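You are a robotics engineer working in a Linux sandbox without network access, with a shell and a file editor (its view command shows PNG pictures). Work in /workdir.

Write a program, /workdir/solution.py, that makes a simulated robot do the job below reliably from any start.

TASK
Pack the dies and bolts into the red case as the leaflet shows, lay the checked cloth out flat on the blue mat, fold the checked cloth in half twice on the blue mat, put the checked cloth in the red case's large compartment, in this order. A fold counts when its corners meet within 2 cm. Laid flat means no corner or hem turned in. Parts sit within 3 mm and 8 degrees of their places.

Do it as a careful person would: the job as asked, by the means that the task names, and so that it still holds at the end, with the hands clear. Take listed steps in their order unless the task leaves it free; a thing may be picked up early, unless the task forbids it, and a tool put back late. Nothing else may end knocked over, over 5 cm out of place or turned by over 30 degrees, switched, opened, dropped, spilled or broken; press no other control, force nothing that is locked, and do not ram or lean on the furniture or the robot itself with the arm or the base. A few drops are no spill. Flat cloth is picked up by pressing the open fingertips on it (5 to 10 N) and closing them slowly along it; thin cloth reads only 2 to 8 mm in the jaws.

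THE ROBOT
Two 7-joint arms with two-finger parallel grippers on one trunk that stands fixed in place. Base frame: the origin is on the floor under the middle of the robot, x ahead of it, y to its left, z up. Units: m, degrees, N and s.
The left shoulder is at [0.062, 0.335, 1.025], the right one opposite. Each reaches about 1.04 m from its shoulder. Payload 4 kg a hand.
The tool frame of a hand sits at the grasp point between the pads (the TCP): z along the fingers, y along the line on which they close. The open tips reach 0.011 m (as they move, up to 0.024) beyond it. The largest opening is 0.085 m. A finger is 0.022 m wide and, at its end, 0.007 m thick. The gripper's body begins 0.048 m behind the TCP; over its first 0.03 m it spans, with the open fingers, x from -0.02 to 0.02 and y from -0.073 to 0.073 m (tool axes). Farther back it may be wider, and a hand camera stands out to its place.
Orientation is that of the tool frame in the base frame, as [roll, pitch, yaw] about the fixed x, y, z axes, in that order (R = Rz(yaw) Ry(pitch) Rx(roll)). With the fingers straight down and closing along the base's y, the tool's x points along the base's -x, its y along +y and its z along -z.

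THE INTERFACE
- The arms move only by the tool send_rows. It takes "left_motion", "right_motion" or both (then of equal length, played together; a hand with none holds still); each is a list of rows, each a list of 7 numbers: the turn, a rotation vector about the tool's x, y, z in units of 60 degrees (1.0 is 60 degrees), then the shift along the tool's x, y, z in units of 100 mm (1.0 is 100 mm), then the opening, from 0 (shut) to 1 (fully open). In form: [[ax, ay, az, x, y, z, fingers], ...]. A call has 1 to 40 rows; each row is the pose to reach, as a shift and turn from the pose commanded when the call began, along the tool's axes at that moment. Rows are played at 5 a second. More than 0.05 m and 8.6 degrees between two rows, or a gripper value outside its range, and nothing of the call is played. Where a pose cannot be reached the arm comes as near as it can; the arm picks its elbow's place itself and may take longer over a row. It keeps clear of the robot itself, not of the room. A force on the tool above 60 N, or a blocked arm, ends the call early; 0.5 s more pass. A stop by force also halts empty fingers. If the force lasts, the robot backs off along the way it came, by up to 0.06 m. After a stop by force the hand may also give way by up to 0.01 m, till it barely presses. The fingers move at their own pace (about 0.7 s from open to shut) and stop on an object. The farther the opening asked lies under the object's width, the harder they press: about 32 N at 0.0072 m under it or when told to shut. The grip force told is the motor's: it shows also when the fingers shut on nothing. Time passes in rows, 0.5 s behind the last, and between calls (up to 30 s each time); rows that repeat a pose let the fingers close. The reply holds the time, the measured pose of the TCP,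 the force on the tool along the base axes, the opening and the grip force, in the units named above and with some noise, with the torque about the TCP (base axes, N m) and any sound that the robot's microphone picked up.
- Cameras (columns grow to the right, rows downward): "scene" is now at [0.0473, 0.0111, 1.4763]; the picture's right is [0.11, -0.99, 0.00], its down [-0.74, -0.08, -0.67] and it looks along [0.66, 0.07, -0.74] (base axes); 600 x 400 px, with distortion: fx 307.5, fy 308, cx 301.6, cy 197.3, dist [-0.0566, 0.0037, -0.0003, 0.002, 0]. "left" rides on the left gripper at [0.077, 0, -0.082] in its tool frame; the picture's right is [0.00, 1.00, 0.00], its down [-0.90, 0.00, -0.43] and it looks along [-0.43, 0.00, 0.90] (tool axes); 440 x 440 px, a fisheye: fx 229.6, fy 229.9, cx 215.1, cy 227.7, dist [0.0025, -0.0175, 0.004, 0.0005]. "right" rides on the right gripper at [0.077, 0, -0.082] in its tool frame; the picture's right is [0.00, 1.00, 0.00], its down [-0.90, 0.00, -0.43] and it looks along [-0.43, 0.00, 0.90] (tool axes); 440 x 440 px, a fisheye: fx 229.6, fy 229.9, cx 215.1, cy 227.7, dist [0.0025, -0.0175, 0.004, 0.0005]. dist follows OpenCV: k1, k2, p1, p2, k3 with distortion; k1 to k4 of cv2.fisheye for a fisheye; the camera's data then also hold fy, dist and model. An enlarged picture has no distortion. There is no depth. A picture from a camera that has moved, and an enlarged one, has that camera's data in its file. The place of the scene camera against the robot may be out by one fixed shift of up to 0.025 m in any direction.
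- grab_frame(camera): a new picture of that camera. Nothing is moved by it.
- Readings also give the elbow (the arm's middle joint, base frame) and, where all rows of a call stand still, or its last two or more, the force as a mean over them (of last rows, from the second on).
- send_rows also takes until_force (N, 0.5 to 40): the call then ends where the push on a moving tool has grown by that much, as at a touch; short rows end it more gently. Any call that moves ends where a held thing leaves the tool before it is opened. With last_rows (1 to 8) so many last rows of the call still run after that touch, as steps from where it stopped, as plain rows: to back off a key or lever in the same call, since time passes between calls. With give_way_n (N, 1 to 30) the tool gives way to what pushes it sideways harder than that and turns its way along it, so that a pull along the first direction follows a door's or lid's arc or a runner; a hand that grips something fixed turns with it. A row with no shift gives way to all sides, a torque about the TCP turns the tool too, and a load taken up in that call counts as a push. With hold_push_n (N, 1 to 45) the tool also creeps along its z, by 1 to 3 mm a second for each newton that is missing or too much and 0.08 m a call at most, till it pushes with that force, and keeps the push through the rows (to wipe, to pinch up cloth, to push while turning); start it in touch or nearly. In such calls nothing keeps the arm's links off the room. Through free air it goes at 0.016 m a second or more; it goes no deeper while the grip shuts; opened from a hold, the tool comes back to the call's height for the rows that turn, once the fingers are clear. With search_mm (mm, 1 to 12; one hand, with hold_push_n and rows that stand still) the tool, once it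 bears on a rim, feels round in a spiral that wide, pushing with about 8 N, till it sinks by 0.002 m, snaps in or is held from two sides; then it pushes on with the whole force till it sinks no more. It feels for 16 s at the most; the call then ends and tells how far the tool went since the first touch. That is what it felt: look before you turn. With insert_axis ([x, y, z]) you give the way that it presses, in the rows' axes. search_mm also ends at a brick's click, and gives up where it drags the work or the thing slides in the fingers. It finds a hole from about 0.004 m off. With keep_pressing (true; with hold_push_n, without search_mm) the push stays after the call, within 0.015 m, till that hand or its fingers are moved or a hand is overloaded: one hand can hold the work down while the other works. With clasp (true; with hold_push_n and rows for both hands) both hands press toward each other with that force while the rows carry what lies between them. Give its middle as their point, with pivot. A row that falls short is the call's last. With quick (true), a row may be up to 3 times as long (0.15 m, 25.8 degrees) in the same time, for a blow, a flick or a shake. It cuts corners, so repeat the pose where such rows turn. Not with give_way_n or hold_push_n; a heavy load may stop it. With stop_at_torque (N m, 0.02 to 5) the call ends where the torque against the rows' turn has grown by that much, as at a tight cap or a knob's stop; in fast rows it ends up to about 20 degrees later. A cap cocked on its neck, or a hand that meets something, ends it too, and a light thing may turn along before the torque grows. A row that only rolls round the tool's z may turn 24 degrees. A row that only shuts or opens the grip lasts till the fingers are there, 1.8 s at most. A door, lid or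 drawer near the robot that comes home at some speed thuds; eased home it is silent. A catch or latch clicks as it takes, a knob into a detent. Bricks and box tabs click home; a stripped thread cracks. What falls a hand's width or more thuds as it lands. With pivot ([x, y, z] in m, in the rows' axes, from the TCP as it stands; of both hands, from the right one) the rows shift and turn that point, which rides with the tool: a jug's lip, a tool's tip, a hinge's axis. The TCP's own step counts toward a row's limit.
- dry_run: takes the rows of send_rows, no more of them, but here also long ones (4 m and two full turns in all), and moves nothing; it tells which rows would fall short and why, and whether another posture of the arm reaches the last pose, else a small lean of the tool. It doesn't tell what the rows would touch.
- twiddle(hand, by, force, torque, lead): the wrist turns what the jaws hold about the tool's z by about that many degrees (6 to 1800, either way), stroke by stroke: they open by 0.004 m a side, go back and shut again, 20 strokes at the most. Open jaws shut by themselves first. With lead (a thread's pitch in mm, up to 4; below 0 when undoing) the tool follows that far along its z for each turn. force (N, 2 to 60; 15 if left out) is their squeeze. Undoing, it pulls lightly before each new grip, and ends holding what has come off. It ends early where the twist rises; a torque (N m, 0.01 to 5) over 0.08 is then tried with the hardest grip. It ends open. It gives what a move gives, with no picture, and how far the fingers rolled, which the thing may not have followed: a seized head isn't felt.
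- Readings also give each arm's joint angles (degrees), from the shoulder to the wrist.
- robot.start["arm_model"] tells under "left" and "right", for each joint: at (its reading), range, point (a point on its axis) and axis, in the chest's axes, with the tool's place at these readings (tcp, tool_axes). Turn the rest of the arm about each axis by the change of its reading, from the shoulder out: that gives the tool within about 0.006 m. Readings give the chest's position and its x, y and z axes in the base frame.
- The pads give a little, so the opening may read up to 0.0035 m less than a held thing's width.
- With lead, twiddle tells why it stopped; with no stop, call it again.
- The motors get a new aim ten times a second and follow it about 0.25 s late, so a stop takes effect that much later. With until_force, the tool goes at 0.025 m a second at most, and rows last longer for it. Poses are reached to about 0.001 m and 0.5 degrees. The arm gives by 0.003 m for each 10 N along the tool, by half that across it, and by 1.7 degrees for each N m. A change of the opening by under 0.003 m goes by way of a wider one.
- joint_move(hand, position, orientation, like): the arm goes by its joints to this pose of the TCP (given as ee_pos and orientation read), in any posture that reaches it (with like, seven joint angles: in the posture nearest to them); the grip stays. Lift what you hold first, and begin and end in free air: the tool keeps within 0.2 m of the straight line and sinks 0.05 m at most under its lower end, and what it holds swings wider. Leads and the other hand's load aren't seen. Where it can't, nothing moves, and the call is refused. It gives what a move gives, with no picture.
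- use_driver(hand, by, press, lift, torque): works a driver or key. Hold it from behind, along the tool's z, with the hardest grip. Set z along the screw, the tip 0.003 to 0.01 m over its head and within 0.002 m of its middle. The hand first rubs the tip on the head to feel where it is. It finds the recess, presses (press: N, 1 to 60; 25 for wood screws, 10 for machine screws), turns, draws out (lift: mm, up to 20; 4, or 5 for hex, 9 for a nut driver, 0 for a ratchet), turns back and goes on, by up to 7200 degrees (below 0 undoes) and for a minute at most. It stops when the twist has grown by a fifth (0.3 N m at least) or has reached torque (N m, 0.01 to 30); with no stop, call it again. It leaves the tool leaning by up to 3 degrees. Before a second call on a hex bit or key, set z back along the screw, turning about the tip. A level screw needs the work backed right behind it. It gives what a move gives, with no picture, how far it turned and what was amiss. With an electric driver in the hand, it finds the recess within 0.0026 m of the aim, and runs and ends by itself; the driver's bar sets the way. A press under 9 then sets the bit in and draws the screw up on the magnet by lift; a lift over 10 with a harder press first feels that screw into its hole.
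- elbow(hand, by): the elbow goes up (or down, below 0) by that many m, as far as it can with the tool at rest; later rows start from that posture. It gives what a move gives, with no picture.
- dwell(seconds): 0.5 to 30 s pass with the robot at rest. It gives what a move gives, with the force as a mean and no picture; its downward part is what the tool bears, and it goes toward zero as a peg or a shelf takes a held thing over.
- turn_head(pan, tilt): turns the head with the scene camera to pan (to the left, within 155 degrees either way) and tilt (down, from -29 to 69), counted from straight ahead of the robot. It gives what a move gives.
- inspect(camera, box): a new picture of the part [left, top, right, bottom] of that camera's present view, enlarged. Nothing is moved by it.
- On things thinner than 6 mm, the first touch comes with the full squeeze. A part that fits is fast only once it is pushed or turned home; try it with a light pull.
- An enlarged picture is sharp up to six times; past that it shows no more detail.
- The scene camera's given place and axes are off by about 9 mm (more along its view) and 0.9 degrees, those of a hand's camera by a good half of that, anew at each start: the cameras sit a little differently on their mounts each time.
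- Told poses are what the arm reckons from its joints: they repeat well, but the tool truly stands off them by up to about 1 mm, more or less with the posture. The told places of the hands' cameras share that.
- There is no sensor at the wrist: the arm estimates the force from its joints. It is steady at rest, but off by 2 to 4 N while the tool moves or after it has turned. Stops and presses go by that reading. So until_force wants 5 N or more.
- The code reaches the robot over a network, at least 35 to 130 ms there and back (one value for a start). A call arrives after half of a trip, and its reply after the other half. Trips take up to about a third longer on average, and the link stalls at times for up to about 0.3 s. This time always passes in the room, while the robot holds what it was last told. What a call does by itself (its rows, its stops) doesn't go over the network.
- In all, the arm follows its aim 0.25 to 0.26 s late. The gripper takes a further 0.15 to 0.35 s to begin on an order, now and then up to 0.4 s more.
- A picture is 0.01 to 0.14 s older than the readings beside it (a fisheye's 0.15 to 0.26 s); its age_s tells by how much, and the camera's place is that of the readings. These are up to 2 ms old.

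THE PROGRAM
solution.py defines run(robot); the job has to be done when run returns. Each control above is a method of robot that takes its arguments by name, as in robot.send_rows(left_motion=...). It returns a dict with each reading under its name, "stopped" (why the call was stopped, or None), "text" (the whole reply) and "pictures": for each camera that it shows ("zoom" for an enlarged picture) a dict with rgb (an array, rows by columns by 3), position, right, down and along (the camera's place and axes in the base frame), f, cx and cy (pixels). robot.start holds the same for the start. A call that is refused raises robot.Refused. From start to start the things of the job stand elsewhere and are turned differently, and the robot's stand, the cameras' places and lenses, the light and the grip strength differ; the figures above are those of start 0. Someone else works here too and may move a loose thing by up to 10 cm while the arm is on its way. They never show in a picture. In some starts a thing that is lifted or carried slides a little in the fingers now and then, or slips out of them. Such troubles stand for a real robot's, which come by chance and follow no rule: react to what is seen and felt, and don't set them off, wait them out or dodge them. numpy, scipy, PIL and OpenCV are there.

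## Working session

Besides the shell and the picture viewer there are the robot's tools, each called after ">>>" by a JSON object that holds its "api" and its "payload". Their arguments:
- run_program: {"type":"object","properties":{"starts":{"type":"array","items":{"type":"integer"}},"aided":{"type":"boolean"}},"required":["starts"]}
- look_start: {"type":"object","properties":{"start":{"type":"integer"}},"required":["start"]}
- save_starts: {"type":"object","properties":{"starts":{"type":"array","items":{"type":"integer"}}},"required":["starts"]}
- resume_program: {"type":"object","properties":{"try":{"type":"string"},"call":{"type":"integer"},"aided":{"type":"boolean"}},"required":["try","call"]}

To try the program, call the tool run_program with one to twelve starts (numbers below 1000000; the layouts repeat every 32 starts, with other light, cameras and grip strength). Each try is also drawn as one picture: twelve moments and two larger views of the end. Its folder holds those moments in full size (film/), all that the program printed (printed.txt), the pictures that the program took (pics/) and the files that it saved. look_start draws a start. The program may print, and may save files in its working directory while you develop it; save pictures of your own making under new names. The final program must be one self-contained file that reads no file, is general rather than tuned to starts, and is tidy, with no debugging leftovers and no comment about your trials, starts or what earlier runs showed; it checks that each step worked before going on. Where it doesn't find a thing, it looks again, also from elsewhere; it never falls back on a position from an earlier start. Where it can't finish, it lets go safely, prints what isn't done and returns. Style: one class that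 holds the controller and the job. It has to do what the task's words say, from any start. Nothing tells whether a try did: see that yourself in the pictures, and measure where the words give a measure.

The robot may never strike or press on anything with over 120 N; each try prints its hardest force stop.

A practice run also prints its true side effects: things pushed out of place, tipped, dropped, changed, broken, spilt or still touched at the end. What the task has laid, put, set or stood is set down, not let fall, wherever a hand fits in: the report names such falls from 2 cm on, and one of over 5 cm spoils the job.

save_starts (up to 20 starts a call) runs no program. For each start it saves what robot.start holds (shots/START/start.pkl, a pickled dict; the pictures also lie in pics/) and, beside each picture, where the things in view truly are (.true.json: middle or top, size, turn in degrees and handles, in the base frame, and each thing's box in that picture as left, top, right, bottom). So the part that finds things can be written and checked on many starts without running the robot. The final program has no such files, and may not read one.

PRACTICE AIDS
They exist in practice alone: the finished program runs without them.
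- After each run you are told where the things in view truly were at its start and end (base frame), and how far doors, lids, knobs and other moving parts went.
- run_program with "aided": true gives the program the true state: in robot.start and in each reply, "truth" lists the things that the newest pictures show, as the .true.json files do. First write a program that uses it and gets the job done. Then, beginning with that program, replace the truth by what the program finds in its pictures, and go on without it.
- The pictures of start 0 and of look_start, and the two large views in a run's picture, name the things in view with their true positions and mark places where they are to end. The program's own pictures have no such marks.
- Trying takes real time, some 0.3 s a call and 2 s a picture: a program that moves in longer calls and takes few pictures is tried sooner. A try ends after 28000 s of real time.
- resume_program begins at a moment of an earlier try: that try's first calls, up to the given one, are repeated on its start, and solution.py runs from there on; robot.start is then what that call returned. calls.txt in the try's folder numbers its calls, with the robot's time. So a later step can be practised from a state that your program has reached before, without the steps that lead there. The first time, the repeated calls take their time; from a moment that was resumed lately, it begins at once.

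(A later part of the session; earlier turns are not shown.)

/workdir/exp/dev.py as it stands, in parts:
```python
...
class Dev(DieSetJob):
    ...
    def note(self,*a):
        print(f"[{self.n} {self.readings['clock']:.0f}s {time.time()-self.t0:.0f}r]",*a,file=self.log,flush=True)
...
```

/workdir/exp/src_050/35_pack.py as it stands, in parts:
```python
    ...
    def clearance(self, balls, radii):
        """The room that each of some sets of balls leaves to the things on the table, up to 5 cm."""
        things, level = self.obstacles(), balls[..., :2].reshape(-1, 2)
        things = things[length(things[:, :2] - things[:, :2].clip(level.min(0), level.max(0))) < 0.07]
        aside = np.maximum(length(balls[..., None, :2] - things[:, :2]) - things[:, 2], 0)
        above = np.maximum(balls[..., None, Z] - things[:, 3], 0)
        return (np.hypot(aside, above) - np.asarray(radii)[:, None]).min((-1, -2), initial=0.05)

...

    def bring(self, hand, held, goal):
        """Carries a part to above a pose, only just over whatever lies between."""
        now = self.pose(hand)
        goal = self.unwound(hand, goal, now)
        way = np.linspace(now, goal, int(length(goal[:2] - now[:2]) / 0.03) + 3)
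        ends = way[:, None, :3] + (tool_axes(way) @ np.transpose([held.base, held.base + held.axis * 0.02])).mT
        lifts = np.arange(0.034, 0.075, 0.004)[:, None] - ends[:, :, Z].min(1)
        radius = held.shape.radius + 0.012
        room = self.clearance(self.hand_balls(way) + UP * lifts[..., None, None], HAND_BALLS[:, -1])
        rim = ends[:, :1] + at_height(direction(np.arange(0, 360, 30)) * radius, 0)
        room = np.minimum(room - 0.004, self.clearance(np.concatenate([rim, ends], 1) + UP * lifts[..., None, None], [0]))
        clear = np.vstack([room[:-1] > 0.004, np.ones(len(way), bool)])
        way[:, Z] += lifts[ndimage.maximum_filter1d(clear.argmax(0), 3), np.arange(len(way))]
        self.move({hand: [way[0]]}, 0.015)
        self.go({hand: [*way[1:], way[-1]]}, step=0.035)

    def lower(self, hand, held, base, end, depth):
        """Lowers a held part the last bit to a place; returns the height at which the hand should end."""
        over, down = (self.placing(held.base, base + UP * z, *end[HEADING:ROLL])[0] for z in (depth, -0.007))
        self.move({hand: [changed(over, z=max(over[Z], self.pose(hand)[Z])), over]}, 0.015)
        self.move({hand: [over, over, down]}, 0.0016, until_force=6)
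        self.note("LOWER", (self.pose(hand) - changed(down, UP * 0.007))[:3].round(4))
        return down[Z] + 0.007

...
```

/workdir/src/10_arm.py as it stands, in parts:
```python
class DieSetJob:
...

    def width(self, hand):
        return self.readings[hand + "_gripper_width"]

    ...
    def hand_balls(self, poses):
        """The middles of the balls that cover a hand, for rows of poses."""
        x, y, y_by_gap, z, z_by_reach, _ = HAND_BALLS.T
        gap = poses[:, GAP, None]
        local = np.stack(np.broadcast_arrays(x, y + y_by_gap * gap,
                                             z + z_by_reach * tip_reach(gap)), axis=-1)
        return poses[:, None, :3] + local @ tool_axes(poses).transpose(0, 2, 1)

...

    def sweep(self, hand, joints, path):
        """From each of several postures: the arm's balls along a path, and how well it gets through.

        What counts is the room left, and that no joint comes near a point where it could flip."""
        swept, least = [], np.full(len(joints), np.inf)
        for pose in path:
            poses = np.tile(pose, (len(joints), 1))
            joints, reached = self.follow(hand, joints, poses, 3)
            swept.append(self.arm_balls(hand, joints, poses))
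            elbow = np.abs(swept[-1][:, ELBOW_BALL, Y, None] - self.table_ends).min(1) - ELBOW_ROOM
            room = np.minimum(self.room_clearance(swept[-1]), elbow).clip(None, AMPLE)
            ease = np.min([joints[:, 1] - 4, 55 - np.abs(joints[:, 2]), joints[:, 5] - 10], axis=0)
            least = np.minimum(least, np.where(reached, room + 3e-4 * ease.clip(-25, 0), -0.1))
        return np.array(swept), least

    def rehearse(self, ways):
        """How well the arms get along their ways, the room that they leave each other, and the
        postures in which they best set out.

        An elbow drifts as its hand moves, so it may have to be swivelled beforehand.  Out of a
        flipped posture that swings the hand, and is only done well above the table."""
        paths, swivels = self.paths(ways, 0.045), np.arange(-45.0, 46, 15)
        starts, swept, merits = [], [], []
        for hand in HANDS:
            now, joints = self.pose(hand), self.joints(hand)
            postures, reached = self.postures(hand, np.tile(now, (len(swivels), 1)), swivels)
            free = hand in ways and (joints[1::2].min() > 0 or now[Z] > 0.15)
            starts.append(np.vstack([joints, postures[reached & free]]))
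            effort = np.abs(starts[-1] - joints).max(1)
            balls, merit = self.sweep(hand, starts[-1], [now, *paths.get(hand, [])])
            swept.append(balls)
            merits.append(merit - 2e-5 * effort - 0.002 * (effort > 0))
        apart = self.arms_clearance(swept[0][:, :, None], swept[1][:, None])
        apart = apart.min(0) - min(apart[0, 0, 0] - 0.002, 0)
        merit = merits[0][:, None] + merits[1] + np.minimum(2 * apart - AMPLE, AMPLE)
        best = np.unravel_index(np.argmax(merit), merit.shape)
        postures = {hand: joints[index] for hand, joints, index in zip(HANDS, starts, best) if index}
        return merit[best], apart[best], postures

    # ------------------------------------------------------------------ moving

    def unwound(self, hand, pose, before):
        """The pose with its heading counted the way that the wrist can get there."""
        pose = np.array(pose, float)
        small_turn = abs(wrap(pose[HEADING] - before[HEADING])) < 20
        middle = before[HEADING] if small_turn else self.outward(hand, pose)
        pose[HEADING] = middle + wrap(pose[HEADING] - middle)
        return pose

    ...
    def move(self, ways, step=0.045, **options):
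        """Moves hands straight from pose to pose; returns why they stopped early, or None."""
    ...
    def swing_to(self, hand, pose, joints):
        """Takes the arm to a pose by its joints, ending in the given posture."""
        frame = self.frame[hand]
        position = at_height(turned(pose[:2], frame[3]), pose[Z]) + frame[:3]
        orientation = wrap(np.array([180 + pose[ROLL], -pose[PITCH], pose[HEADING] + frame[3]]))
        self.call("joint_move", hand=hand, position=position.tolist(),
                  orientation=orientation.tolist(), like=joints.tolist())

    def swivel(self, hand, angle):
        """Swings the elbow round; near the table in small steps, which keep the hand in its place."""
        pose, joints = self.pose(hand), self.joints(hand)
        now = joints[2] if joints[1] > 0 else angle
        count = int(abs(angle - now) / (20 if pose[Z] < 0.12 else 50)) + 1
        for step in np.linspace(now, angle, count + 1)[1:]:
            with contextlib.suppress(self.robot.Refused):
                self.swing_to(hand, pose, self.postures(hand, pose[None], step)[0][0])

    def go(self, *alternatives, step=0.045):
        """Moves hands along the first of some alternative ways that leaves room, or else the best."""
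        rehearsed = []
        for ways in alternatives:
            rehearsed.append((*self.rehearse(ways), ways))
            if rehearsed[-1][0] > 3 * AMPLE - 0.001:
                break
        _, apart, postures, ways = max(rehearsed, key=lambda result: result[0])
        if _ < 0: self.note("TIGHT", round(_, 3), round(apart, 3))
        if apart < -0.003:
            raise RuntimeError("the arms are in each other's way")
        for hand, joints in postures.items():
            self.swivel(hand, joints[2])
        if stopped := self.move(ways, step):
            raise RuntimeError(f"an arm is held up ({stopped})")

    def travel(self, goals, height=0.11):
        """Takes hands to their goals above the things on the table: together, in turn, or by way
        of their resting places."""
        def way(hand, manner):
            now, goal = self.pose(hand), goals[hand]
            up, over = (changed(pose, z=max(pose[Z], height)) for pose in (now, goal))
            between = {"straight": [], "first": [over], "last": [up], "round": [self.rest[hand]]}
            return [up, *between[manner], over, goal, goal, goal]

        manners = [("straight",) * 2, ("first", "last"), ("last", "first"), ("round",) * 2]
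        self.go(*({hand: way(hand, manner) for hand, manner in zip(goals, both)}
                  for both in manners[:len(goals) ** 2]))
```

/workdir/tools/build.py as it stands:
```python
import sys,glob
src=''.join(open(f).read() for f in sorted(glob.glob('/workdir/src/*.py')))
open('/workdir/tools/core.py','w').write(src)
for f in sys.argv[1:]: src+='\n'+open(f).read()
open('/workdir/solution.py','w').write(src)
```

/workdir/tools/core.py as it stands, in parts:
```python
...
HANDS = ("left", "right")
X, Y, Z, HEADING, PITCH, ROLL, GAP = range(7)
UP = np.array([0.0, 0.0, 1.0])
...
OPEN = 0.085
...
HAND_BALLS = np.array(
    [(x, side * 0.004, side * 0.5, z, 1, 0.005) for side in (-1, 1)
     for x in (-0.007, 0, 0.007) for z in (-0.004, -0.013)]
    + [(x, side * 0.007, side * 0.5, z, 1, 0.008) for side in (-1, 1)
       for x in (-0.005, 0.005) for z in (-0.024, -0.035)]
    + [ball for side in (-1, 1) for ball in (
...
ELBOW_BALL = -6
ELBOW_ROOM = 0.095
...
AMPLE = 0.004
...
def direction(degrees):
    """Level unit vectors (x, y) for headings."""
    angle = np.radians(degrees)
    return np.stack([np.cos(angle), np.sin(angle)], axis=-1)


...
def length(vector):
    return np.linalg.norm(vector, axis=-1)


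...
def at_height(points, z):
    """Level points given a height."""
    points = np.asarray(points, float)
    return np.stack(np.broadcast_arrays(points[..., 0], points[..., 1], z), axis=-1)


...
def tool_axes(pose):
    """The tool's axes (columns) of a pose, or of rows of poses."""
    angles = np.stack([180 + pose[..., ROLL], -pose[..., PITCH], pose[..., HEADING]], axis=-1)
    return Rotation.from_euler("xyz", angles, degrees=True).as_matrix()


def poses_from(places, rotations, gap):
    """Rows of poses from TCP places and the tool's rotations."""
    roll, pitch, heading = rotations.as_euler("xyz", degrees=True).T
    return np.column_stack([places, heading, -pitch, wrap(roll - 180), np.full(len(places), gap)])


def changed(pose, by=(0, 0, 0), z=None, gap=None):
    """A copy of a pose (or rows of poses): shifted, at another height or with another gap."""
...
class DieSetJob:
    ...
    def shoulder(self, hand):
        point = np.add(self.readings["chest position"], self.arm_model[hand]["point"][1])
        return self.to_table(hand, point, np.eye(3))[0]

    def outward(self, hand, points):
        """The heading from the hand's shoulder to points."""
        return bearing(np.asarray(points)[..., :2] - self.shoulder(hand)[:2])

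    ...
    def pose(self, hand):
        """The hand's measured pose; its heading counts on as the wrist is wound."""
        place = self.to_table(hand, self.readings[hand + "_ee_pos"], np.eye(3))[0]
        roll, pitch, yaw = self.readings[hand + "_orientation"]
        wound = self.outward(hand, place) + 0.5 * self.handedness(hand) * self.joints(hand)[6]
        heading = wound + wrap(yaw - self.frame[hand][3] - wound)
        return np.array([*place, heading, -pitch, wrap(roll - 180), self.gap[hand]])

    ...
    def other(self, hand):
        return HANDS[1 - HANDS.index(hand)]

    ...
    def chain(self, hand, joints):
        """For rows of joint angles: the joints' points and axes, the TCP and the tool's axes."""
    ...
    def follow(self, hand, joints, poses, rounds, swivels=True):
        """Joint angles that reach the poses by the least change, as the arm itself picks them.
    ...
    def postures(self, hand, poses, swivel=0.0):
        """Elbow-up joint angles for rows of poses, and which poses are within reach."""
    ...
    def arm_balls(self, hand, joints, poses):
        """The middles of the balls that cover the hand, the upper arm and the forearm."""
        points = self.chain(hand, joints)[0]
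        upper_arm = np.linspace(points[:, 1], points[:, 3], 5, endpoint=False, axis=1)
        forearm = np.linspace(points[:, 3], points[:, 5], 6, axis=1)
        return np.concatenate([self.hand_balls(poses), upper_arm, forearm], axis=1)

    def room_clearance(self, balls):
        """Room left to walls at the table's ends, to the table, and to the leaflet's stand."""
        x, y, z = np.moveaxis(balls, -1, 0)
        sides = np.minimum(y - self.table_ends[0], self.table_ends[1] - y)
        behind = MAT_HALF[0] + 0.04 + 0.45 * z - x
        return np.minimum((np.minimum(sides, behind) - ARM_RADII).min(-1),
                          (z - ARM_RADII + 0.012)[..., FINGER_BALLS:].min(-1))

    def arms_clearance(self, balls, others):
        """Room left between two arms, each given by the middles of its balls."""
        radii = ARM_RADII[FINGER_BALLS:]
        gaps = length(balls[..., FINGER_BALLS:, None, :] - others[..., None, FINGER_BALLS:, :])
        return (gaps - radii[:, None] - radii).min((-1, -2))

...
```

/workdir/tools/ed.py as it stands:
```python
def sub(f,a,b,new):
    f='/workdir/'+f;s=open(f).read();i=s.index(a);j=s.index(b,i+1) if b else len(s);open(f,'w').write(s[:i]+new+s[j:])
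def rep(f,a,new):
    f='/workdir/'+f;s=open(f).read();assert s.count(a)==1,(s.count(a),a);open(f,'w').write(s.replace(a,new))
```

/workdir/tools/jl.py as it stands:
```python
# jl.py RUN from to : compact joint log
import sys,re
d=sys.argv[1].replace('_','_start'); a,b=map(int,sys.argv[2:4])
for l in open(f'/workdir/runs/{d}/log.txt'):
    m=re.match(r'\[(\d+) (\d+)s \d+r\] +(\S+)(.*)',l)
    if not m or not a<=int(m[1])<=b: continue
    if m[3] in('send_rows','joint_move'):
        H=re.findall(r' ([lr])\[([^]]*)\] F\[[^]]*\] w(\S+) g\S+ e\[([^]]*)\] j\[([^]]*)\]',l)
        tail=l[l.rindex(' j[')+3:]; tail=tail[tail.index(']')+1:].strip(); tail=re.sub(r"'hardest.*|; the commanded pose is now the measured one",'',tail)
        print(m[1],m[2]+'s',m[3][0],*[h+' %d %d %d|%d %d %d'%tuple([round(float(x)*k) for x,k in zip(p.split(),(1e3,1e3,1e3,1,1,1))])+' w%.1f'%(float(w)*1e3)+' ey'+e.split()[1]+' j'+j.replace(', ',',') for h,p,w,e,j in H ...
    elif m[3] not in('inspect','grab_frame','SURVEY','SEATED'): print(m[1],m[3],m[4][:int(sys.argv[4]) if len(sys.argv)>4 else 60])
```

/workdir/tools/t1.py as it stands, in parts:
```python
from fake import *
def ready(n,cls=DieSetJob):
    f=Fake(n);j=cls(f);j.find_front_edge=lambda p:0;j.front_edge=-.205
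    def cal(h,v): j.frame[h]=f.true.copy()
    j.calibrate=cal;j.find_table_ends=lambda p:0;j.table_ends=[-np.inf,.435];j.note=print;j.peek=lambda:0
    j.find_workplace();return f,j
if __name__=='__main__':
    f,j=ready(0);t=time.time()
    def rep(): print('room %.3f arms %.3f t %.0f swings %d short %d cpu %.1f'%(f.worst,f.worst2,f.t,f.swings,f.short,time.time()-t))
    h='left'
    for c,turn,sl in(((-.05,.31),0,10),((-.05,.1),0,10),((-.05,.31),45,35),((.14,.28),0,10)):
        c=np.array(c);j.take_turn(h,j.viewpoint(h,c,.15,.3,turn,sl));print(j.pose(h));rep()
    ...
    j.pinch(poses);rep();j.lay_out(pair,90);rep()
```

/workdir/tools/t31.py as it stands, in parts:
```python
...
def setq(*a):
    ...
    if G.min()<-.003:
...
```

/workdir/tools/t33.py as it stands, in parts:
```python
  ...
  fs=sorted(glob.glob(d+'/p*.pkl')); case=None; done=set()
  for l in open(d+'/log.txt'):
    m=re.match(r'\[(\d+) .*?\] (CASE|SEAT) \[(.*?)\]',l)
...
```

```bash
cd /workdir/tools && cat > t35.py <<'EOF'
from t1 import *
import glob,re
seen={};B={}
for d in sorted(glob.glob('/workdir/runs/0[3-5]*_start*')):
    n=int(d.split('start')[1].split('_')[0])%32
    try: L=open(d+'/log.txt').read().splitlines()
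    except: continue
    last={}
    for l in L:
        for h,p,w,j in re.findall(r' ([lr])\[([^]]*)\] F\[[^]]*\] w(\S+) g\S+ e\[[^]]*\] j\[([^]]*)\]',l):
            q=np.array(eval(j),float)
            if min(q[1],q[5])<-3 and float(w)>.015 and not last.get(h) and float(p.split()[6])>0: seen.setdefault((n,h,tuple((q//25).tolist())),(d[-12:],l[1:4],q)); last[h]=1
            if min(q[1],q[5])>0: last[h]=0
print(len(seen))
for (n,h,_),(d,c,q) in seen.items():
    n=n if n in(1,3,5,24) else 0
    if n not in B: B[n]=ready(n)
    f,j=B[n]; h='left' if h=='l' else 'right'; f.setq(h,q,.06); p=j.pose(h); up=changed(p,z=max(p[Z],.2))
    q1,ok=j.follow(h,q[None],up[None],12); out=[]
    for goal in (up,j.rest[h]):
        q2=j.postures(h,goal[None])[0]; Q=np.linspace(q1[0],q2[0],30); _,_,tcp,A=j.chain(h,Q); P=poses_from(tcp,Rotation.from_matrix(A),.06)
        b=j.arm_balls(h,Q,P); line=np.linspace(up[:3],goal[:3],50)
        out.append('room %4d dev %3d z %3d'%(1e3*j.room_clearance(b).min(),1e3*length(tcp[:,None]-line).min(1).max(),1e3*tcp[:,2].min()))
    print(d,c,h[0],q.astype(int).tolist(),ok[0],*out,sep=' | ')
EOF
python3 t35.py | cut -c1-150
```

```text
70
/030_start32 | 12  | l | [-11, 28, -31, 121, -4, -4, 48] | True | room  100 dev  29 z 176 | room   78 dev 103 z 199
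/030_start32 | 144 | r | [24, 49, 25, 98, 27, -4, -53] | True | room  220 dev   7 z 193 | room  220 dev   7 z 193
/030_start33 | 6 2 | r | [45, 48, -16, 91, 30, -7, 13] | True | room  225 dev   2 z 198 | room  225 dev   2 z 198
/030_start33 | 26  | l | [-72, -8, -7, 136, -2, 34, 4] | True | room  188 dev  12 z 189 | room   78 dev  34 z 192
/030_start33 | 45  | l | [0, 48, 20, 90, 117, -27, -108] | False | room  100 dev 289 z 191 | room   16 dev 329 z 191
/030_start33 | 114 | l | [-2, 46, 6, 91, 133, -20, -119] | False | room  108 dev 289 z 193 | room   19 dev 327 z 192
/030_start33 | 164 | l | [-62, 33, -19, 133, 64, -6, -22] | True | room  189 dev   0 z 199 | room   78 dev  42 z 199
/030_start33 | 330 | l | [-82, -8, -16, 136, -6, 34, 8] | True | room  188 dev  17 z 186 | room   78 dev  31 z 189
/030_start35 | 46  | r | [20, 48, 7, 91, 112, -18, -98] | True | room   61 dev 317 z 197 | room   89 dev 328 z 199
/030_start35 | 99  | r | [-70, 38, -8, 107, 147, -19, -111] | False | room   66 dev 311 z 198 | room   99 dev 317 z 200
/030_start35 | 115 | r | [3, 41, 54, 122, 116, -20, -157] | True | room   62 dev 316 z 197 | room   90 dev 327 z 199
/030_start36 | 12  | l | [-13, 27, -33, 122, -11, -5, 55] | True | room  100 dev  34 z 172 | room   78 dev 107 z 199
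/030_start36 | 87  | r | [32, 58, 39, 91, 50, -11, -87] | True | room  210 dev  20 z 183 | room  210 dev  20 z 183
/030_start36 | 119 | r | [9, 48, 13, 97, 76, -23, -64] | True | room  222 dev 280 z 199 | room  222 dev 280 z 199
/030_start37 | 11  | r | [-18, -4, 3, 138, -1, 19, 3] | True | room  225 dev   1 z 199 | room  226 dev  27 z 199
/030_start37 | 78  | r | [-73, 39, -6, 104, 149, -21, -114] | False | room   64 dev 307 z 198 | room  108 dev 306 z 199
/030_start37 | 114 | r | [-59, 33, 6, 113, 143, -24, -109] | False | room   65 dev 309 z 198 | room  107 dev 310 z 199
/030_start39 | 12  | l | [-14, 27, -34, 122, -11, -5, 55] | True | room  100 dev  34 z 172 | room   78 dev 107 z 199
/030_start42 | 12  | l | [-14, 27, -33, 122, -11, -4, 55] | True | room  100 dev  33 z 173 | room   78 dev 106 z 199
/030_start48 | 12  | l | [-13, 27, -33, 123, -11, -5, 55] | True | room  100 dev  34 z 173 | room   78 dev 106 z 199
/030_start50 | 11  | l | [-13, 27, -32, 122, -12, -5, 55] | True | room  100 dev  34 z 172 | room   78 dev 107 z 199
/030_start50 | 99  | r | [19, 70, -9, 52, -112, -68, 67] | False | room  223 dev 278 z 199 | room  223 dev 278 z 199
/030_start50 | 336 | r | [77, 54, 42, 115, -34, -12, -23] | True | room  226 dev   0 z 199 | room  226 dev   0 z 199
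/030_start56 | 11  | l | [-26, 26, -37, 126, -14, -6, 59] | True | room  188 dev  43 z 166 | room   82 dev 102 z 194
/030_start56 | 53  | r | [10, 66, 11, 47, 131, -55, -99] | True | room  222 dev 277 z 199 | room  222 dev 277 z 199
/030_start56 | 355 | r | [22, 76, -52, 44, -93, -56, 97] | True | room  211 dev 279 z 191 | room  211 dev 279 z 191
/030_start62 | 12  | l | [-13, 27, -33, 123, -12, -5, 56] | True | room  100 dev  34 z 172 | room   78 dev 107 z 199
/030_start62 | 30  | l | [-26, 21, -38, 133, -12, -7, 56] | True | room  100 dev  39 z 169 | room   78 dev 110 z 199
/031_start64 | 189 | l | [29, 48, 27, 95, 97, -56, -56] | False | room  100 dev 404 z 197 | room    8 dev 419 z 199
/031_start65 | 23  | l | [-14, -6, 46, 130, 8, 41, -7] | True | room  189 dev   2 z 197 | room   78 dev  42 z 199
/031_start65 | 45  | l | [83, -32, 138, 125, 41, 30, -20] | True | room  158 dev 200 z 199 | room   78 dev 146 z 199
/031_start65 | 146 | l | [17, -16, 68, 130, 25, 45, -27] | True | room  189 dev  23 z 181 | room   78 dev  40 z 182
/031_start65 | 209 | l | [-73, 37, -34, 133, -43, -4, 87] | True | room  179 dev  53 z 159 | room   78 dev  44 z 162
/031_start65 | 323 | l | [-37, -9, 23, 137, 7, 33, -6] | True | room  189 dev   0 z 199 | room   78 dev  42 z 199
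/031_start67 | 98  | r | [-63, 37, 2, 107, 134, -23, -100] | False | room   67 dev 313 z 198 | room   98 dev 321 z 199
/031_start67 | 179 | r | [-14, -6, -19, 138, 15, 28, -55] | True | room  226 dev   0 z 199 | room  227 dev  33 z 199
/031_start67 | 185 | r | [-24, -6, 8, 137, -24, 34, 89] | True | room  226 dev   0 z 199 | room  226 dev  33 z 200
/031_start67 | 189 | r | [-17, -20, 9, 138, -1, 54, 25] | True | room  225 dev   1 z 198 | room  225 dev  31 z 200
/031_start67 | 197 | r | [-8, -7, 1, 136, -1, 33, 2] | True | room  226 dev   0 z 199 | room  226 dev  32 z 200
/031_start67 | 209 | r | [38, -5, 14, 138, 15, 24, -35] | True | room  209 dev  18 z 185 | room  210 dev  25 z 188
/031_start67 | 215 | r | [5, -10, 5, 135, 1, 42, 1] | True | room  223 dev   3 z 197 | room  223 dev  30 z 199
/031_start67 | 223 | r | [-26, -6, 7, 138, -24, 35, 90] | True | room  226 dev   0 z 199 | room  226 dev  33 z 200
/031_start67 | 268 | r | [-18, -18, -4, 137, -3, 52, 7] | True | room  226 dev   0 z 199 | room  226 dev  33 z 200
/031_start67 | 280 | r | [-2, -16, -1, 138, -2, 44, 4] | True | room  223 dev   3 z 197 | room  223 dev  30 z 199
/031_start67 | 286 | r | [4, -4, 0, 130, -1, 41, 2] | True | room  226 dev   1 z 199 | room  226 dev  32 z 199
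/031_start67 | 293 | r | [-24, -17, -21, 138, 0, 47, -40] | True | room  226 dev   0 z 199 | room  227 dev  33 z 199
/031_start68 | 45  | l | [31, 52, 31, 96, 92, -58, -53] | False | room  100 dev 403 z 197 | room    7 dev 421 z 199
/031_start69 | 87  | r | [-37, 48, 52, 105, 101, -53, -79] | True | room   49 dev 316 z 196 | room   86 dev 324 z 199
/031_start74 | 141 | l | [41, 58, 49, 96, 84, -72, -53] | False | room  100 dev 402 z 196 | room    0 dev 433 z 199
/031_start84 | 42  | l | [32, -4, 38, 136, -6, 24, 27] | True | room  100 dev   6 z 194 | room   78 dev  82 z 199
/031_start84 | 293 | l | [60, 33, 91, 118, 144, -67, -134] | False | room  100 dev 401 z 196 | room  -12 dev 452 z 200
/031_start88 | 128 | l | [14, 69, -16, 66, -107, -85, 43] | True | room  132 dev 405 z 197 | room   83 dev 333 z 199
/031_start94 | 258 | l | [52, -6, 38, 138, 10, 23, -8] | True | room  100 dev   9 z 192 | room   78 dev  86 z 200
032_start100 | 17  | l | [10, 63, 0, 113, -11, -60, 1] | True | room  100 dev 420 z 199 | room   78 dev 352 z 199
032_start101 | 15  | l | [85, 76, 35, 76, -21, -23, -25] | True | room   76 dev   0 z 199 | room   76 dev   0 z 199
032_start105 | 17  | l | [-11, 59, -55, 145, -41, -87, 34] | True | room   99 dev 421 z 196 | room   78 dev 322 z 199
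032_start115 | 2 7 | l | [-120, -35, -73, 98, -34, 94, -132] | True | room   53 dev 626 z 199 | room   78 dev 358 z 200
032_start116 | 2 8 | l | [-120, -38, -72, 100, -36, 93, -130] | True | room   54 dev 627 z 199 | room   78 dev 361 z 200
032_start117 | 15  | l | [78, 84, 57, 121, -11, -40, -71] | True | room  100 dev   5 z 195 | room   78 dev  82 z 199
/032_start96 | 18  | l | [60, 67, 20, 127, -39, -61, -25] | True | room  100 dev  38 z 170 | room   78 dev 110 z 199
036_start111 | 2 3 | r | [12, 47, -13, 109, 49, -4, -23] | True | room  214 dev  15 z 187 | room  214 dev  15 z 187
051_start128 | 88  | l | [3, 48, -25, 99, 146, -11, -103] | False | room  100 dev 406 z 198 | room   17 dev 404 z 199
051_start128 | 197 | l | [42, 55, 50, 96, 86, -72, -55] | False | room  100 dev 402 z 196 | room    0 dev 435 z 199
051_start129 | 54  | l | [-22, 57, -5, 64, 149, -54, -89] | False | room  122 dev 291 z 196 | room   24 dev 324 z 195
051_start131 | 48  | r | [-32, 50, 45, 91, 118, -70, -49] | True | room   48 dev 320 z 196 | room   75 dev 333 z 200
051_start131 | 151 | r | [-83, 36, -17, 113, 150, -22, -96] | False | room   66 dev 310 z 198 | room   99 dev 315 z 199
051_start133 | 49  | r | [-39, 50, 41, 91, 119, -68, -49] | True | room   50 dev 315 z 196 | room   87 dev 323 z 199
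051_start138 | 141 | l | [43, 60, 53, 96, 82, -75, -54] | False | room  100 dev 402 z 196 | room   -2 dev 437 z 199
051_start144 | 239 | l | [60, 63, 1, 85, -102, -69, 35] | True | room  100 dev 420 z 199 | room   78 dev 351 z 199
051_start158 | 64  | l | [47, 38, 70, 95, 135, -63, -141] | False | room  100 dev 402 z 196 | room    0 dev 433 z 199
```

```bash
cd /workdir/tools && sed -i 's/f.setq(h,q,.06); p=/f.setq(h,q,.06); j.readings.update(f.r); p=/; s/if min(q\[1\],q\[5\])<-3 /if q[5]<-18 and "032_" not in d /' t35.py && python3 t35.py | cut -c1-130
```

```text
29
/030_start32 | 147 | r | [48, 81, 9, 32, 101, -41, -91] | True | room   -3 dev 235 z 170 | room   28 dev 469 z 199
/030_start33 | 45  | l | [0, 48, 20, 90, 117, -27, -108] | True | room   59 dev 188 z 199 | room   35 dev 319 z 199
/030_start33 | 114 | l | [-2, 46, 6, 91, 133, -20, -119] | True | room  115 dev 180 z 200 | room   45 dev 325 z 199
/030_start35 | 99  | r | [-70, 38, -8, 107, 147, -19, -111] | True | room   92 dev 202 z 197 | room  121 dev 200 z 200
/030_start35 | 115 | r | [3, 41, 54, 122, 116, -20, -157] | False | room  116 dev 135 z 198 | room  129 dev 218 z 194
/030_start36 | 119 | r | [9, 48, 13, 97, 76, -23, -64] | True | room  197 dev 119 z 193 | room  219 dev 215 z 198
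/030_start37 | 78  | r | [-73, 39, -6, 104, 149, -21, -114] | True | room   92 dev 209 z 198 | room  125 dev 180 z 199
/030_start37 | 114 | r | [-59, 33, 6, 113, 143, -24, -109] | True | room  126 dev 220 z 199 | room  154 dev 214 z 199
/030_start50 | 99  | r | [19, 70, -9, 52, -112, -68, 67] | True | room   69 dev 367 z 127 | room  127 dev 203 z 199
/030_start56 | 53  | r | [10, 66, 11, 47, 131, -55, -99] | True | room   29 dev 331 z 190 | room  123 dev 382 z 199
/030_start56 | 355 | r | [22, 76, -52, 44, -93, -56, 97] | True | room  150 dev 286 z 199 | room  162 dev 259 z 199
/030_start62 | 32  | l | [14, 62, 15, 61, -147, -64, 71] | True | room   -9 dev 379 z 139 | room  -42 dev 226 z 200
/031_start64 | 189 | l | [29, 48, 27, 95, 97, -56, -56] | True | room   99 dev 274 z 153 | room   31 dev 282 z 198
/031_start67 | 98  | r | [-63, 37, 2, 107, 134, -23, -100] | True | room   90 dev 206 z 197 | room  120 dev 203 z 200
/031_start67 | 114 | r | [44, 47, 59, 115, 116, -28, -160] | False | room  195 dev 150 z 198 | room  110 dev 281 z 194
/031_start68 | 45  | l | [31, 52, 31, 96, 92, -58, -53] | True | room   99 dev 280 z 154 | room   28 dev 285 z 198
/031_start69 | 87  | r | [-37, 48, 52, 105, 101, -53, -79] | True | room   77 dev 241 z 193 | room  116 dev 201 z 198
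/031_start74 | 141 | l | [41, 58, 49, 96, 84, -72, -53] | True | room   99 dev 310 z 146 | room   20 dev 305 z 197
/031_start84 | 293 | l | [60, 33, 91, 118, 144, -67, -134] | True | room  -37 dev 273 z 193 | room  -42 dev 269 z 194
/031_start88 | 128 | l | [14, 69, -16, 66, -107, -85, 43] | True | room   78 dev 425 z  63 | room   83 dev 217 z 199
051_start128 | 89  | l | [58, 22, 77, 118, 154, -59, -148] | True | room   -8 dev 269 z 199 | room  -23 dev 266 z 198
051_start128 | 197 | l | [42, 55, 50, 96, 86, -72, -55] | True | room   99 dev 307 z 145 | room   21 dev 303 z 197
051_start129 | 54  | l | [-22, 57, -5, 64, 149, -54, -89] | True | room  -65 dev 340 z 182 | room   13 dev 387 z 199
051_start131 | 48  | r | [-32, 50, 45, 91, 118, -70, -49] | True | room  -17 dev 351 z 176 | room   43 dev 311 z 199
051_start131 | 151 | r | [-83, 36, -17, 113, 150, -22, -96] | True | room  140 dev 224 z 189 | room  156 dev 208 z 200
051_start133 | 49  | r | [-39, 50, 41, 91, 119, -68, -49] | True | room   -5 dev 352 z 175 | room   56 dev 293 z 199
051_start138 | 141 | l | [43, 60, 53, 96, 82, -75, -54] | True | room   99 dev 316 z 145 | room   17 dev 311 z 196
051_start144 | 239 | l | [60, 63, 1, 85, -102, -69, 35] | True | room   46 dev 365 z  28 | room   78 dev 141 z 196
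051_start158 | 64  | l | [47, 38, 70, 95, 135, -63, -141] | True | room   46 dev 253 z 219 | room  -26 dev 215 z 198
```

```bash
cd /workdir/tools && python3 - <<'EOF'
s=open('t35.py').read()
a=s.index('    for goal in (up,j.rest[h]):'); b=s.index("    print(d,c,h[0]")
s=s[:a]+'''    r=j.postures(h,j.rest[h][None])[0][0]; q1=q1[0]
    st=np.array([*j.shoulder(h)[:2]+.42*direction(j.outward(h,np.zeros(2))),.25,j.outward(h,np.zeros(2)),0,0,.06]); r2=j.postures(h,st[None])[0][0]
    for r,mid in ((r,np.append((q1[:4]+r[:4])/2,q1[4:]*(1,.1,1))),(r2,np.append(r2[:4],q1[4:]*(1,.1,1))),(r2,np.append((q1[:4]+r2[:4])/2,q1[4:]*(1,.1,1)))):
        Q=np.vstack([np.linspace(q1,mid,15),np.linspace(mid,r,15)]); _,_,tcp,A=j.chain(h,Q); P=poses_from(tcp,Rotation.from_matrix(A),.06)
        b=j.arm_balls(h,Q,P); line=np.vstack([np.linspace(tcp[0],tcp[14],50),np.linspace(tcp[14],tcp[-1],50)])
        out.append('%4d %3d %3d %3d'%(1e3*j.room_clearance(b).min(),1e3*length(tcp[:,None]-line).min(1).max(),1e3*tcp[:,2].min(),1e3*j.arms_clearance(b,j.resting_arm[j.other(h)]).min()))
'''+s[b:].replace('q.astype(int).tolist(),','')
open('t35.py','w').write(s)
EOF
python3 t35.py | cut -c1-130
```

```text
29
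/030_start32 | 147 | r | True |   28 209 199   5 |   28 145 200   5 |   28 168 200   5
/030_start33 | 45  | l | True |   -8 186 199 395 |  137 162 199 395 |   93 171 199 395
/030_start33 | 114 | l | True |    0 200 199 403 |  146 168 200 403 |  115 192 200 403
/030_start35 | 99  | r | True |  150 145 200 421 |  112 104 200 421 |   86  68 200 421
/030_start35 | 115 | r | False |  141 157 195 308 |  147 111 194 308 |  107  83 199 308
/030_start36 | 119 | r | True |  219 144 199 512 |  219 127 200 256 |  219  81 200 318
/030_start37 | 78  | r | True |  157 137 199 375 |  101 104 200 375 |   79  68 200 375
/030_start37 | 114 | r | True |  180 143 199 375 |  129 116 199 375 |  104  73 199 375
/030_start50 | 99  | r | True |  129  43 199 364 |  164 157 199 172 |  140 168 199 158
/030_start56 | 53  | r | True |  116 183 199 528 |  149 148 200 277 |  141  87 200 374
/030_start56 | 355 | r | True |  172  53 199 305 |  190 142 200 226 |  190 126 200 110
/030_start62 | 32  | l | True |   10 131 200 525 |   17 175 200 331 |   17 208 200 360
/031_start64 | 189 | l | True |   -3 134 199 410 |  100 148 199 409 |  100 121 199 410
/031_start67 | 98  | r | True |  150 138 200 421 |  111  98 200 422 |   84  62 200 422
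/031_start67 | 114 | r | False |  105 186 194 181 |  171 166 191 181 |  148 174 200 181
/031_start68 | 45  | l | True |   -6 131 199 415 |  100 147 199 414 |  100 117 199 415
/031_start69 | 87  | r | True |  154 100 199 375 |   82  85 199 376 |   60  47 199 376
/031_start74 | 141 | l | True |  -14 120 198 378 |  100 142 200 378 |  100 104 200 378
/031_start84 | 293 | l | True |  -76  93 183 369 |   81 146 183 369 |   66  88 194 369
/031_start88 | 128 | l | True |   83  51 193 494 |  199 156 199 454 |  174 138 195 425
051_start128 | 89  | l | True |  -60 119 196 434 |   92 151 199 434 |   91  96 200 434
051_start128 | 197 | l | True |  -12 121 198 376 |  100 141 199 376 |  100 105 199 376
051_start129 | 54  | l | True |  -17 209 199 478 |  126 175 200 478 |   56 183 200 478
051_start131 | 48  | r | True |   77 129 197 421 |  101  98 199 422 |   26  54 198 422
051_start131 | 151 | r | True |  178 137 200 421 |  130 114 200 421 |  101  72 200 421
051_start133 | 49  | r | True |   92 123 197 375 |   93 100 199 376 |   26  55 199 376
051_start138 | 141 | l | True |  -17 118 197 363 |  100 140 199 363 |  100 101 199 363
051_start144 | 239 | l | True |   78  36 178 188 |  100 106 199 188 |  100  79 186 188
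051_start158 | 64  | l | True |  -59 119 200 388 |  100 119 215 388 |  100  81 219 388
```

```bash
cd /workdir && grep -h TIGHT runs/051_*/log.txt | awk '{print $5}' | sort | uniq -c; grep -c TIGHT runs/051_*/log.txt | tr '\n' ' '; cd tools; python3 jl.py 051_144 299 306 130 | cut -c1-230;  python3 jl.py 051_158 220 226 130 | cut -c1-230
```

```text
      1 -0.002
      1 -0.007
      1 -0.014
     21 -0.015
      7 -0.017
      1 -0.039
      2 -0.04
      1 -0.041
     14 -0.092
      1 -0.094
      1 -0.096
runs/051_start128/log.txt:1 runs/051_start129/log.txt:6 runs/051_start131/log.txt:4 runs/051_start133/log.txt:1 runs/051_start135/log.txt:0 runs/051_start138/log.txt:1 runs/051_start142/log.txt:0 runs/051_start144/log.txt:7 runs/051_start146/log.txt:1 runs/051_start148/log.txt:28 runs/051_start152/log.txt:0 runs/051_start158/log.txt:2 299 682s s l -61 -6 264|6 11 0 w85.2 ey0.05 j48,45,45,57,-27,78,-18 r -314 -517 200|0 0 0 w85.2 ey-0.49 j-54,17,-40,112,14,55,7 {'stops so far': 1}
300 CLOTH  0.024 [[-0.025, 0.073, 0.003], [0.112, 0.048, 0.011], [0.016, 0.079, 0.013], [-0.113, -0.021, 0.008]] (0.35, 0.782)
300 PAIR  0.8856420196790813 270.932331314273 90 [array([-0.038 ,  0.0509]), array([0.0749, 0.0279])] [array([258.4093,  12.    ]), array([
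301 687s j r -314 -517 200|0 0 0 w85.2 ey-0.43 j-24,13,-2,113,0,54,22 {'stops so far': 1}
302 695s s l -36 57 32|-101 12 0 w30.4 ey0.17 j18,59,9,63,-23,60,100 r 68 6 26|78 54 0 w30.0 ey-0.42 j-2,87,-55,45,3,40,80 {'stops so far': 1}
303 698s s l -23 50 29|-102 12 0 w1.9 ey0.16 j18,62,9,58,-22,62,99 r 64 18 26|79 55 -1 w1.6 ey-0.42 j-2,86,-56,48,3,36,80 {'stops so far': 1}
304 699s s l -23 52 33|-101 12 0 w1.9 ey0.16 j18,61,9,58,-22,63,99 r 57 21 28|79 54 0 w1.6 ey-0.41 j-2,86,-55,48,3,36,78 {'stops so far': 1}
304 PINCH  True [0.0019, 0.0016]
304 CARRY  [[258, 12, 12], [237, -12, 24], [216, -24, 24], [194, -24, 12], [158, -24, 24]] [[78, 36, 0], [57, 24, 12], [36, 24, 12], [14, 24
304 TIGHT  -0.092 0.014
305 708s s l -156 52 311|-197 -24 22 w1.9 ey0.38 j-32,28,-63,95,8,45,175 r -166 -45 309|-4 24 14 w1.6 ey-0.32 j31,20,-10,88,13,46,-48 stopped in row 33 (left hand): the arm was blocked (upper arm on something outside) {'the left u
305 TROUBLE  an arm is held up (stopped in row 33 (left hand): the arm was blocked (upper arm on something outside); the commanded pose is now
306 709s s l -160 47 298|-198 -25 20 w1.9 ey0.38 j-31,28,-64,97,12,42,171 r -165 -46 290|-4 24 14 w1.6 ey-0.31 j32,21,-10,90,14,43,-49 stopped in row 1 (left hand): the arm was blocked (upper arm on something outside) {'the left u
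220 759s s l -312 274 200|0 0 0 w84.9 ey0.25 j23,10,28,118,-6,53,8 r -168 -147 192|10 28 6 w85.2 ey-0.21 j68,28,54,113,-49,28,28 
221 MOVE  small socket die 141.0 left [ -0.096   -0.0383   0.0286 -75.      54.       0.       0.046 ] [ -0.0181   0.0026   0.0281  65.0644
221 TIGHT  -0.014 0.291
222 778s j l -311 274 201|0 0 0 w85.2 ey0.22 j36,12,44,118,-10,54,13 
223 780s j r -167 -147 192|10 28 6 w85.2 ey-0.27 j51,22,29,112,-23,21,4 
224 785s s l -146 32 123|-59 41 1 w60.0 ey0.38 j-20,44,-45,116,-44,1,94 r -313 -515 200|0 0 0 w85.2 ey-0.37 j13,15,43,114,-12,55,36 stopped in row 21 (left hand): the arm was blocked {'the left upper arm leant on something, up to 
224 TROUBLE  an arm is held up (stopped in row 21 (left hand): the arm was blocked; the commanded pose is now the measured one)
224 TIGHT  -0.039 0.466
225 787s s r -313 -515 200|0 0 0 w85.2 ey-0.37 j13,15,43,114,-12,55,36 {'stops so far': 1}
226 790s j l -146 32 123|-59 41 1 w60.0 ey0.28 j0,35,-14,116,-90,21,134 {'the left upper arm leant on something, up to 11 N': '', 'stops so far': 1}
```

```bash
cd /workdir/tools && cat ed.py && cp -r ../src ../exp/src_051b && python3 - <<'EOF'
from ed import *
sub('10_arm.py','    def sweep(self','    # ------------------------------------------------------------------ moving','''    def sweep(self, hand, joints, path):
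        """From each of several postures: the arm's balls along a path, and how well it fares there.

        What counts is the room left, and that no joint comes near a point where it could flip."""
        swept, merits = [], []
        for pose in path:
            poses = np.tile(pose, (len(joints), 1))
            joints, reached = self.follow(hand, joints, poses, 3)
            swept.append(self.arm_balls(hand, joints, poses))
            elbow = np.abs(swept[-1][:, ELBOW_BALL, Y, None] - self.table_ends).min(1) - ELBOW_ROOM
            room = np.minimum(self.room_clearance(swept[-1]), elbow).clip(None, AMPLE)
            ease = np.min([joints[:, 1] - 4, 55 - np.abs(joints[:, 2]), joints[:, 5] - 10], axis=0)
            merits.append(room + 3e-4 * ease.clip(-25, 0) - 0.05 * ~reached)
        return np.array(swept), np.array(merits)

    def rehearse(self, ways):
        """Whether the arms get along their ways safely, how well, and the postures in which they
        best set out: an elbow drifts as its hand moves, so it may have to be swivelled beforehand."""
        paths, swivels = self.paths(ways, 0.045), np.arange(-45.0, 46, 15)
        starts, swept, merits = [], [], []
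        for hand, shape in zip(HANDS, ((-1, 1), (1, -1))):
            now, joints = self.pose(hand), self.joints(hand)
            postures, reached = self.postures(hand, np.tile(now, (len(swivels), 1)), swivels)
            starts.append(np.vstack([joints, postures[reached & (hand in ways) & ~self.is_flipped(hand)]]))
            balls, merit = self.sweep(hand, starts[-1], [now, *paths.get(hand, [])])
            swept.append(balls)
            merits.append((merit.min(0).reshape(shape), merit[0, 0]))
        apart = np.minimum(2 * self.arms_clearance(swept[0][:, :, None], swept[1][:, None]) - AMPLE, AMPLE)
        merits.append((apart.min(0), apart[0, 0, 0]))
        safe = sum(least < min(at_first, 0) - 0.011 for least, at_first in merits) == 0
        efforts = [np.abs(joints - joints[0]).max(1) for joints in starts]
        merit = sum(least for least, _ in merits) - np.add.outer(*(2e-5 * e + 0.002 * (e > 0) for e in efforts))
        best = np.unravel_index(np.argmax(safe + merit), merit.shape)
        postures = {hand: joints[index] for hand, joints, index in zip(HANDS, starts, best) if index}
        return safe[best], merit[best], postures

''')
sub('10_arm.py','    def swivel(self','    def travel(self','''    def swivel(self, hand, angle):
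        """Swings the elbow round; near the table in small steps, which keep the hand in its place."""
        pose, now = self.pose(hand), self.joints(hand)[2]
        count = int(abs(angle - now) / (20 if pose[Z] < 0.12 or pose[GAP] == 0 else 50)) + 1
        for step in np.linspace(now, angle, count + 1)[1:]:
            with contextlib.suppress(self.robot.Refused):
                self.swing_to(hand, pose, self.postures(hand, pose[None], step)[0][0])

    def unflip(self, hand):
        """Rights an arm that has bent the wrong way: high up, drawn in, and by way of a straight wrist."""
        self.move({hand: [changed(self.pose(hand), z=0.2)]})
        out = self.outward(hand, np.zeros(2))
        station = np.array([*self.shoulder(hand)[:2] + 0.42 * direction(out), 0.25, out, 0, 0, OPEN])
        righted = self.postures(hand, station[None])[0][0]
        straight = np.append(righted[:4], self.joints(hand)[4:] * (1, 0.1, 1))
        _, _, tcp, axes = self.chain(hand, straight[None])
        self.swing_to(hand, poses_from(tcp, Rotation.from_matrix(axes), OPEN)[0], straight)
        self.swing_to(hand, station, righted)

    def go(self, *alternatives, step=0.045):
        """Moves hands along the first of some alternative ways that leaves room, or else the best.

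        What is not safe in one go is done by halves, with the elbows set anew in between."""
        rehearsed = []
        for ways in alternatives:
            rehearsed.append((*self.rehearse(ways), ways))
            if rehearsed[-1][1] > 3 * AMPLE - 0.001:
                break
        safe, _, postures, ways = max(rehearsed, key=lambda result: result[:2])
        if _ < 0 or not safe: self.note("TIGHT", round(_, 3), int(safe))
        if not safe:
            halves = {hand: np.array_split(path, 2) for hand, path in self.paths(ways, step).items()}
            for paths in zip(*halves.values()):
                if len(paths[0]) < 3:
                    raise RuntimeError("there is no room for the arms")
                self.go(dict(zip(halves, paths)), step=step)
            return
        for hand, joints in postures.items():
            self.swivel(hand, joints[2])
        if stopped := self.move(ways, step):
            raise RuntimeError(f"an arm is held up ({stopped})")

''')
rep('10_arm.py','''        manners = [("straight",)''','''        for hand in filter(self.is_flipped, goals):
            self.unflip(hand)
        manners = [("straight",)''')
rep('10_arm.py','''    def width(self, hand):''','''    def is_flipped(self, hand):
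        return self.joints(hand)[1::2].min() < 0

    def width(self, hand):''')
sub('35_pack.py','    def bring(self','    def lower(self','''    def skimming(self, held, way):
        """A way for a held part, lifted only just over whatever lies beneath."""
        ends = way[:, None, :3] + (tool_axes(way) @ np.transpose([held.base, held.base + held.axis * 0.02])).mT
        rim = ends[:, :1] + at_height(direction(np.arange(0, 360, 30)) * (held.shape.radius + 0.012), 0)
        lifts = (np.arange(0.034, 0.075, 0.004)[:, None] - ends[:, :, Z].min(1))[..., None] * UP
        room = np.minimum(self.clearance(self.hand_balls(way) + lifts[:, :, None], HAND_BALLS[:, -1]) - 0.004,
                          self.clearance(np.concatenate([rim, ends], 1) + lifts[:, :, None], [0]))
        clear = np.vstack([room[:-1] > 0.004, np.ones(len(way), bool)])
        return changed(way, lifts[ndimage.maximum_filter1d(clear.argmax(0), 3), np.arange(len(way))])

    def bring(self, hand, held, goal):
        """Carries a part to above a pose.  The hand turns and leans early or late, as suits the wrist."""
        now = self.pose(hand)
        change = self.unwound(hand, goal, now) - now
        shares = np.linspace(0, 1, int(length(change[:2]) / 0.03 + abs(change[HEADING]) / 30) + 3)[:, None]
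        ways = [self.skimming(held, now + change * shares ** (going, going, 1, turning, leaning, 1, 1))
                for going, turning, leaning in ((1, 1, 1), (1, 4, 1), (4, 1, 4), (1, 1, 4))]
        self.move({hand: [ways[0][0]]}, 0.015)
        self.go(*({hand: [*way[1:], way[-1]]} for way in ways), step=0.035)

''')
EOF
cd /workdir && python3 tools/build.py && grep -l "move_on\|pack_parts" tools/*.py
```

```text
def sub(f,a,b,new):
    f='/workdir/'+f;s=open(f).read();i=s.index(a);j=s.index(b,i+1) if b else len(s);open(f,'w').write(s[:i]+new+s[j:])
def rep(f,a,new):
    f='/workdir/'+f;s=open(f).read();assert s.count(a)==1,(s.count(a),a);open(f,'w').write(s.replace(a,new))
tools/core.pyTraceback (most recent call last):
  File "<stdin>", line 2, in <module>
  File "/workdir/tools/ed.py", line 2, in sub
    f='/workdir/'+f;s=open(f).read();i=s.index(a);j=s.index(b,i+1) if b else len(s);open(f,'w').write(s[:i]+new+s[j:])
                      ~~~~^^^
FileNotFoundError: [Errno 2] No such file or directory: '/workdir/10_arm.py'
```

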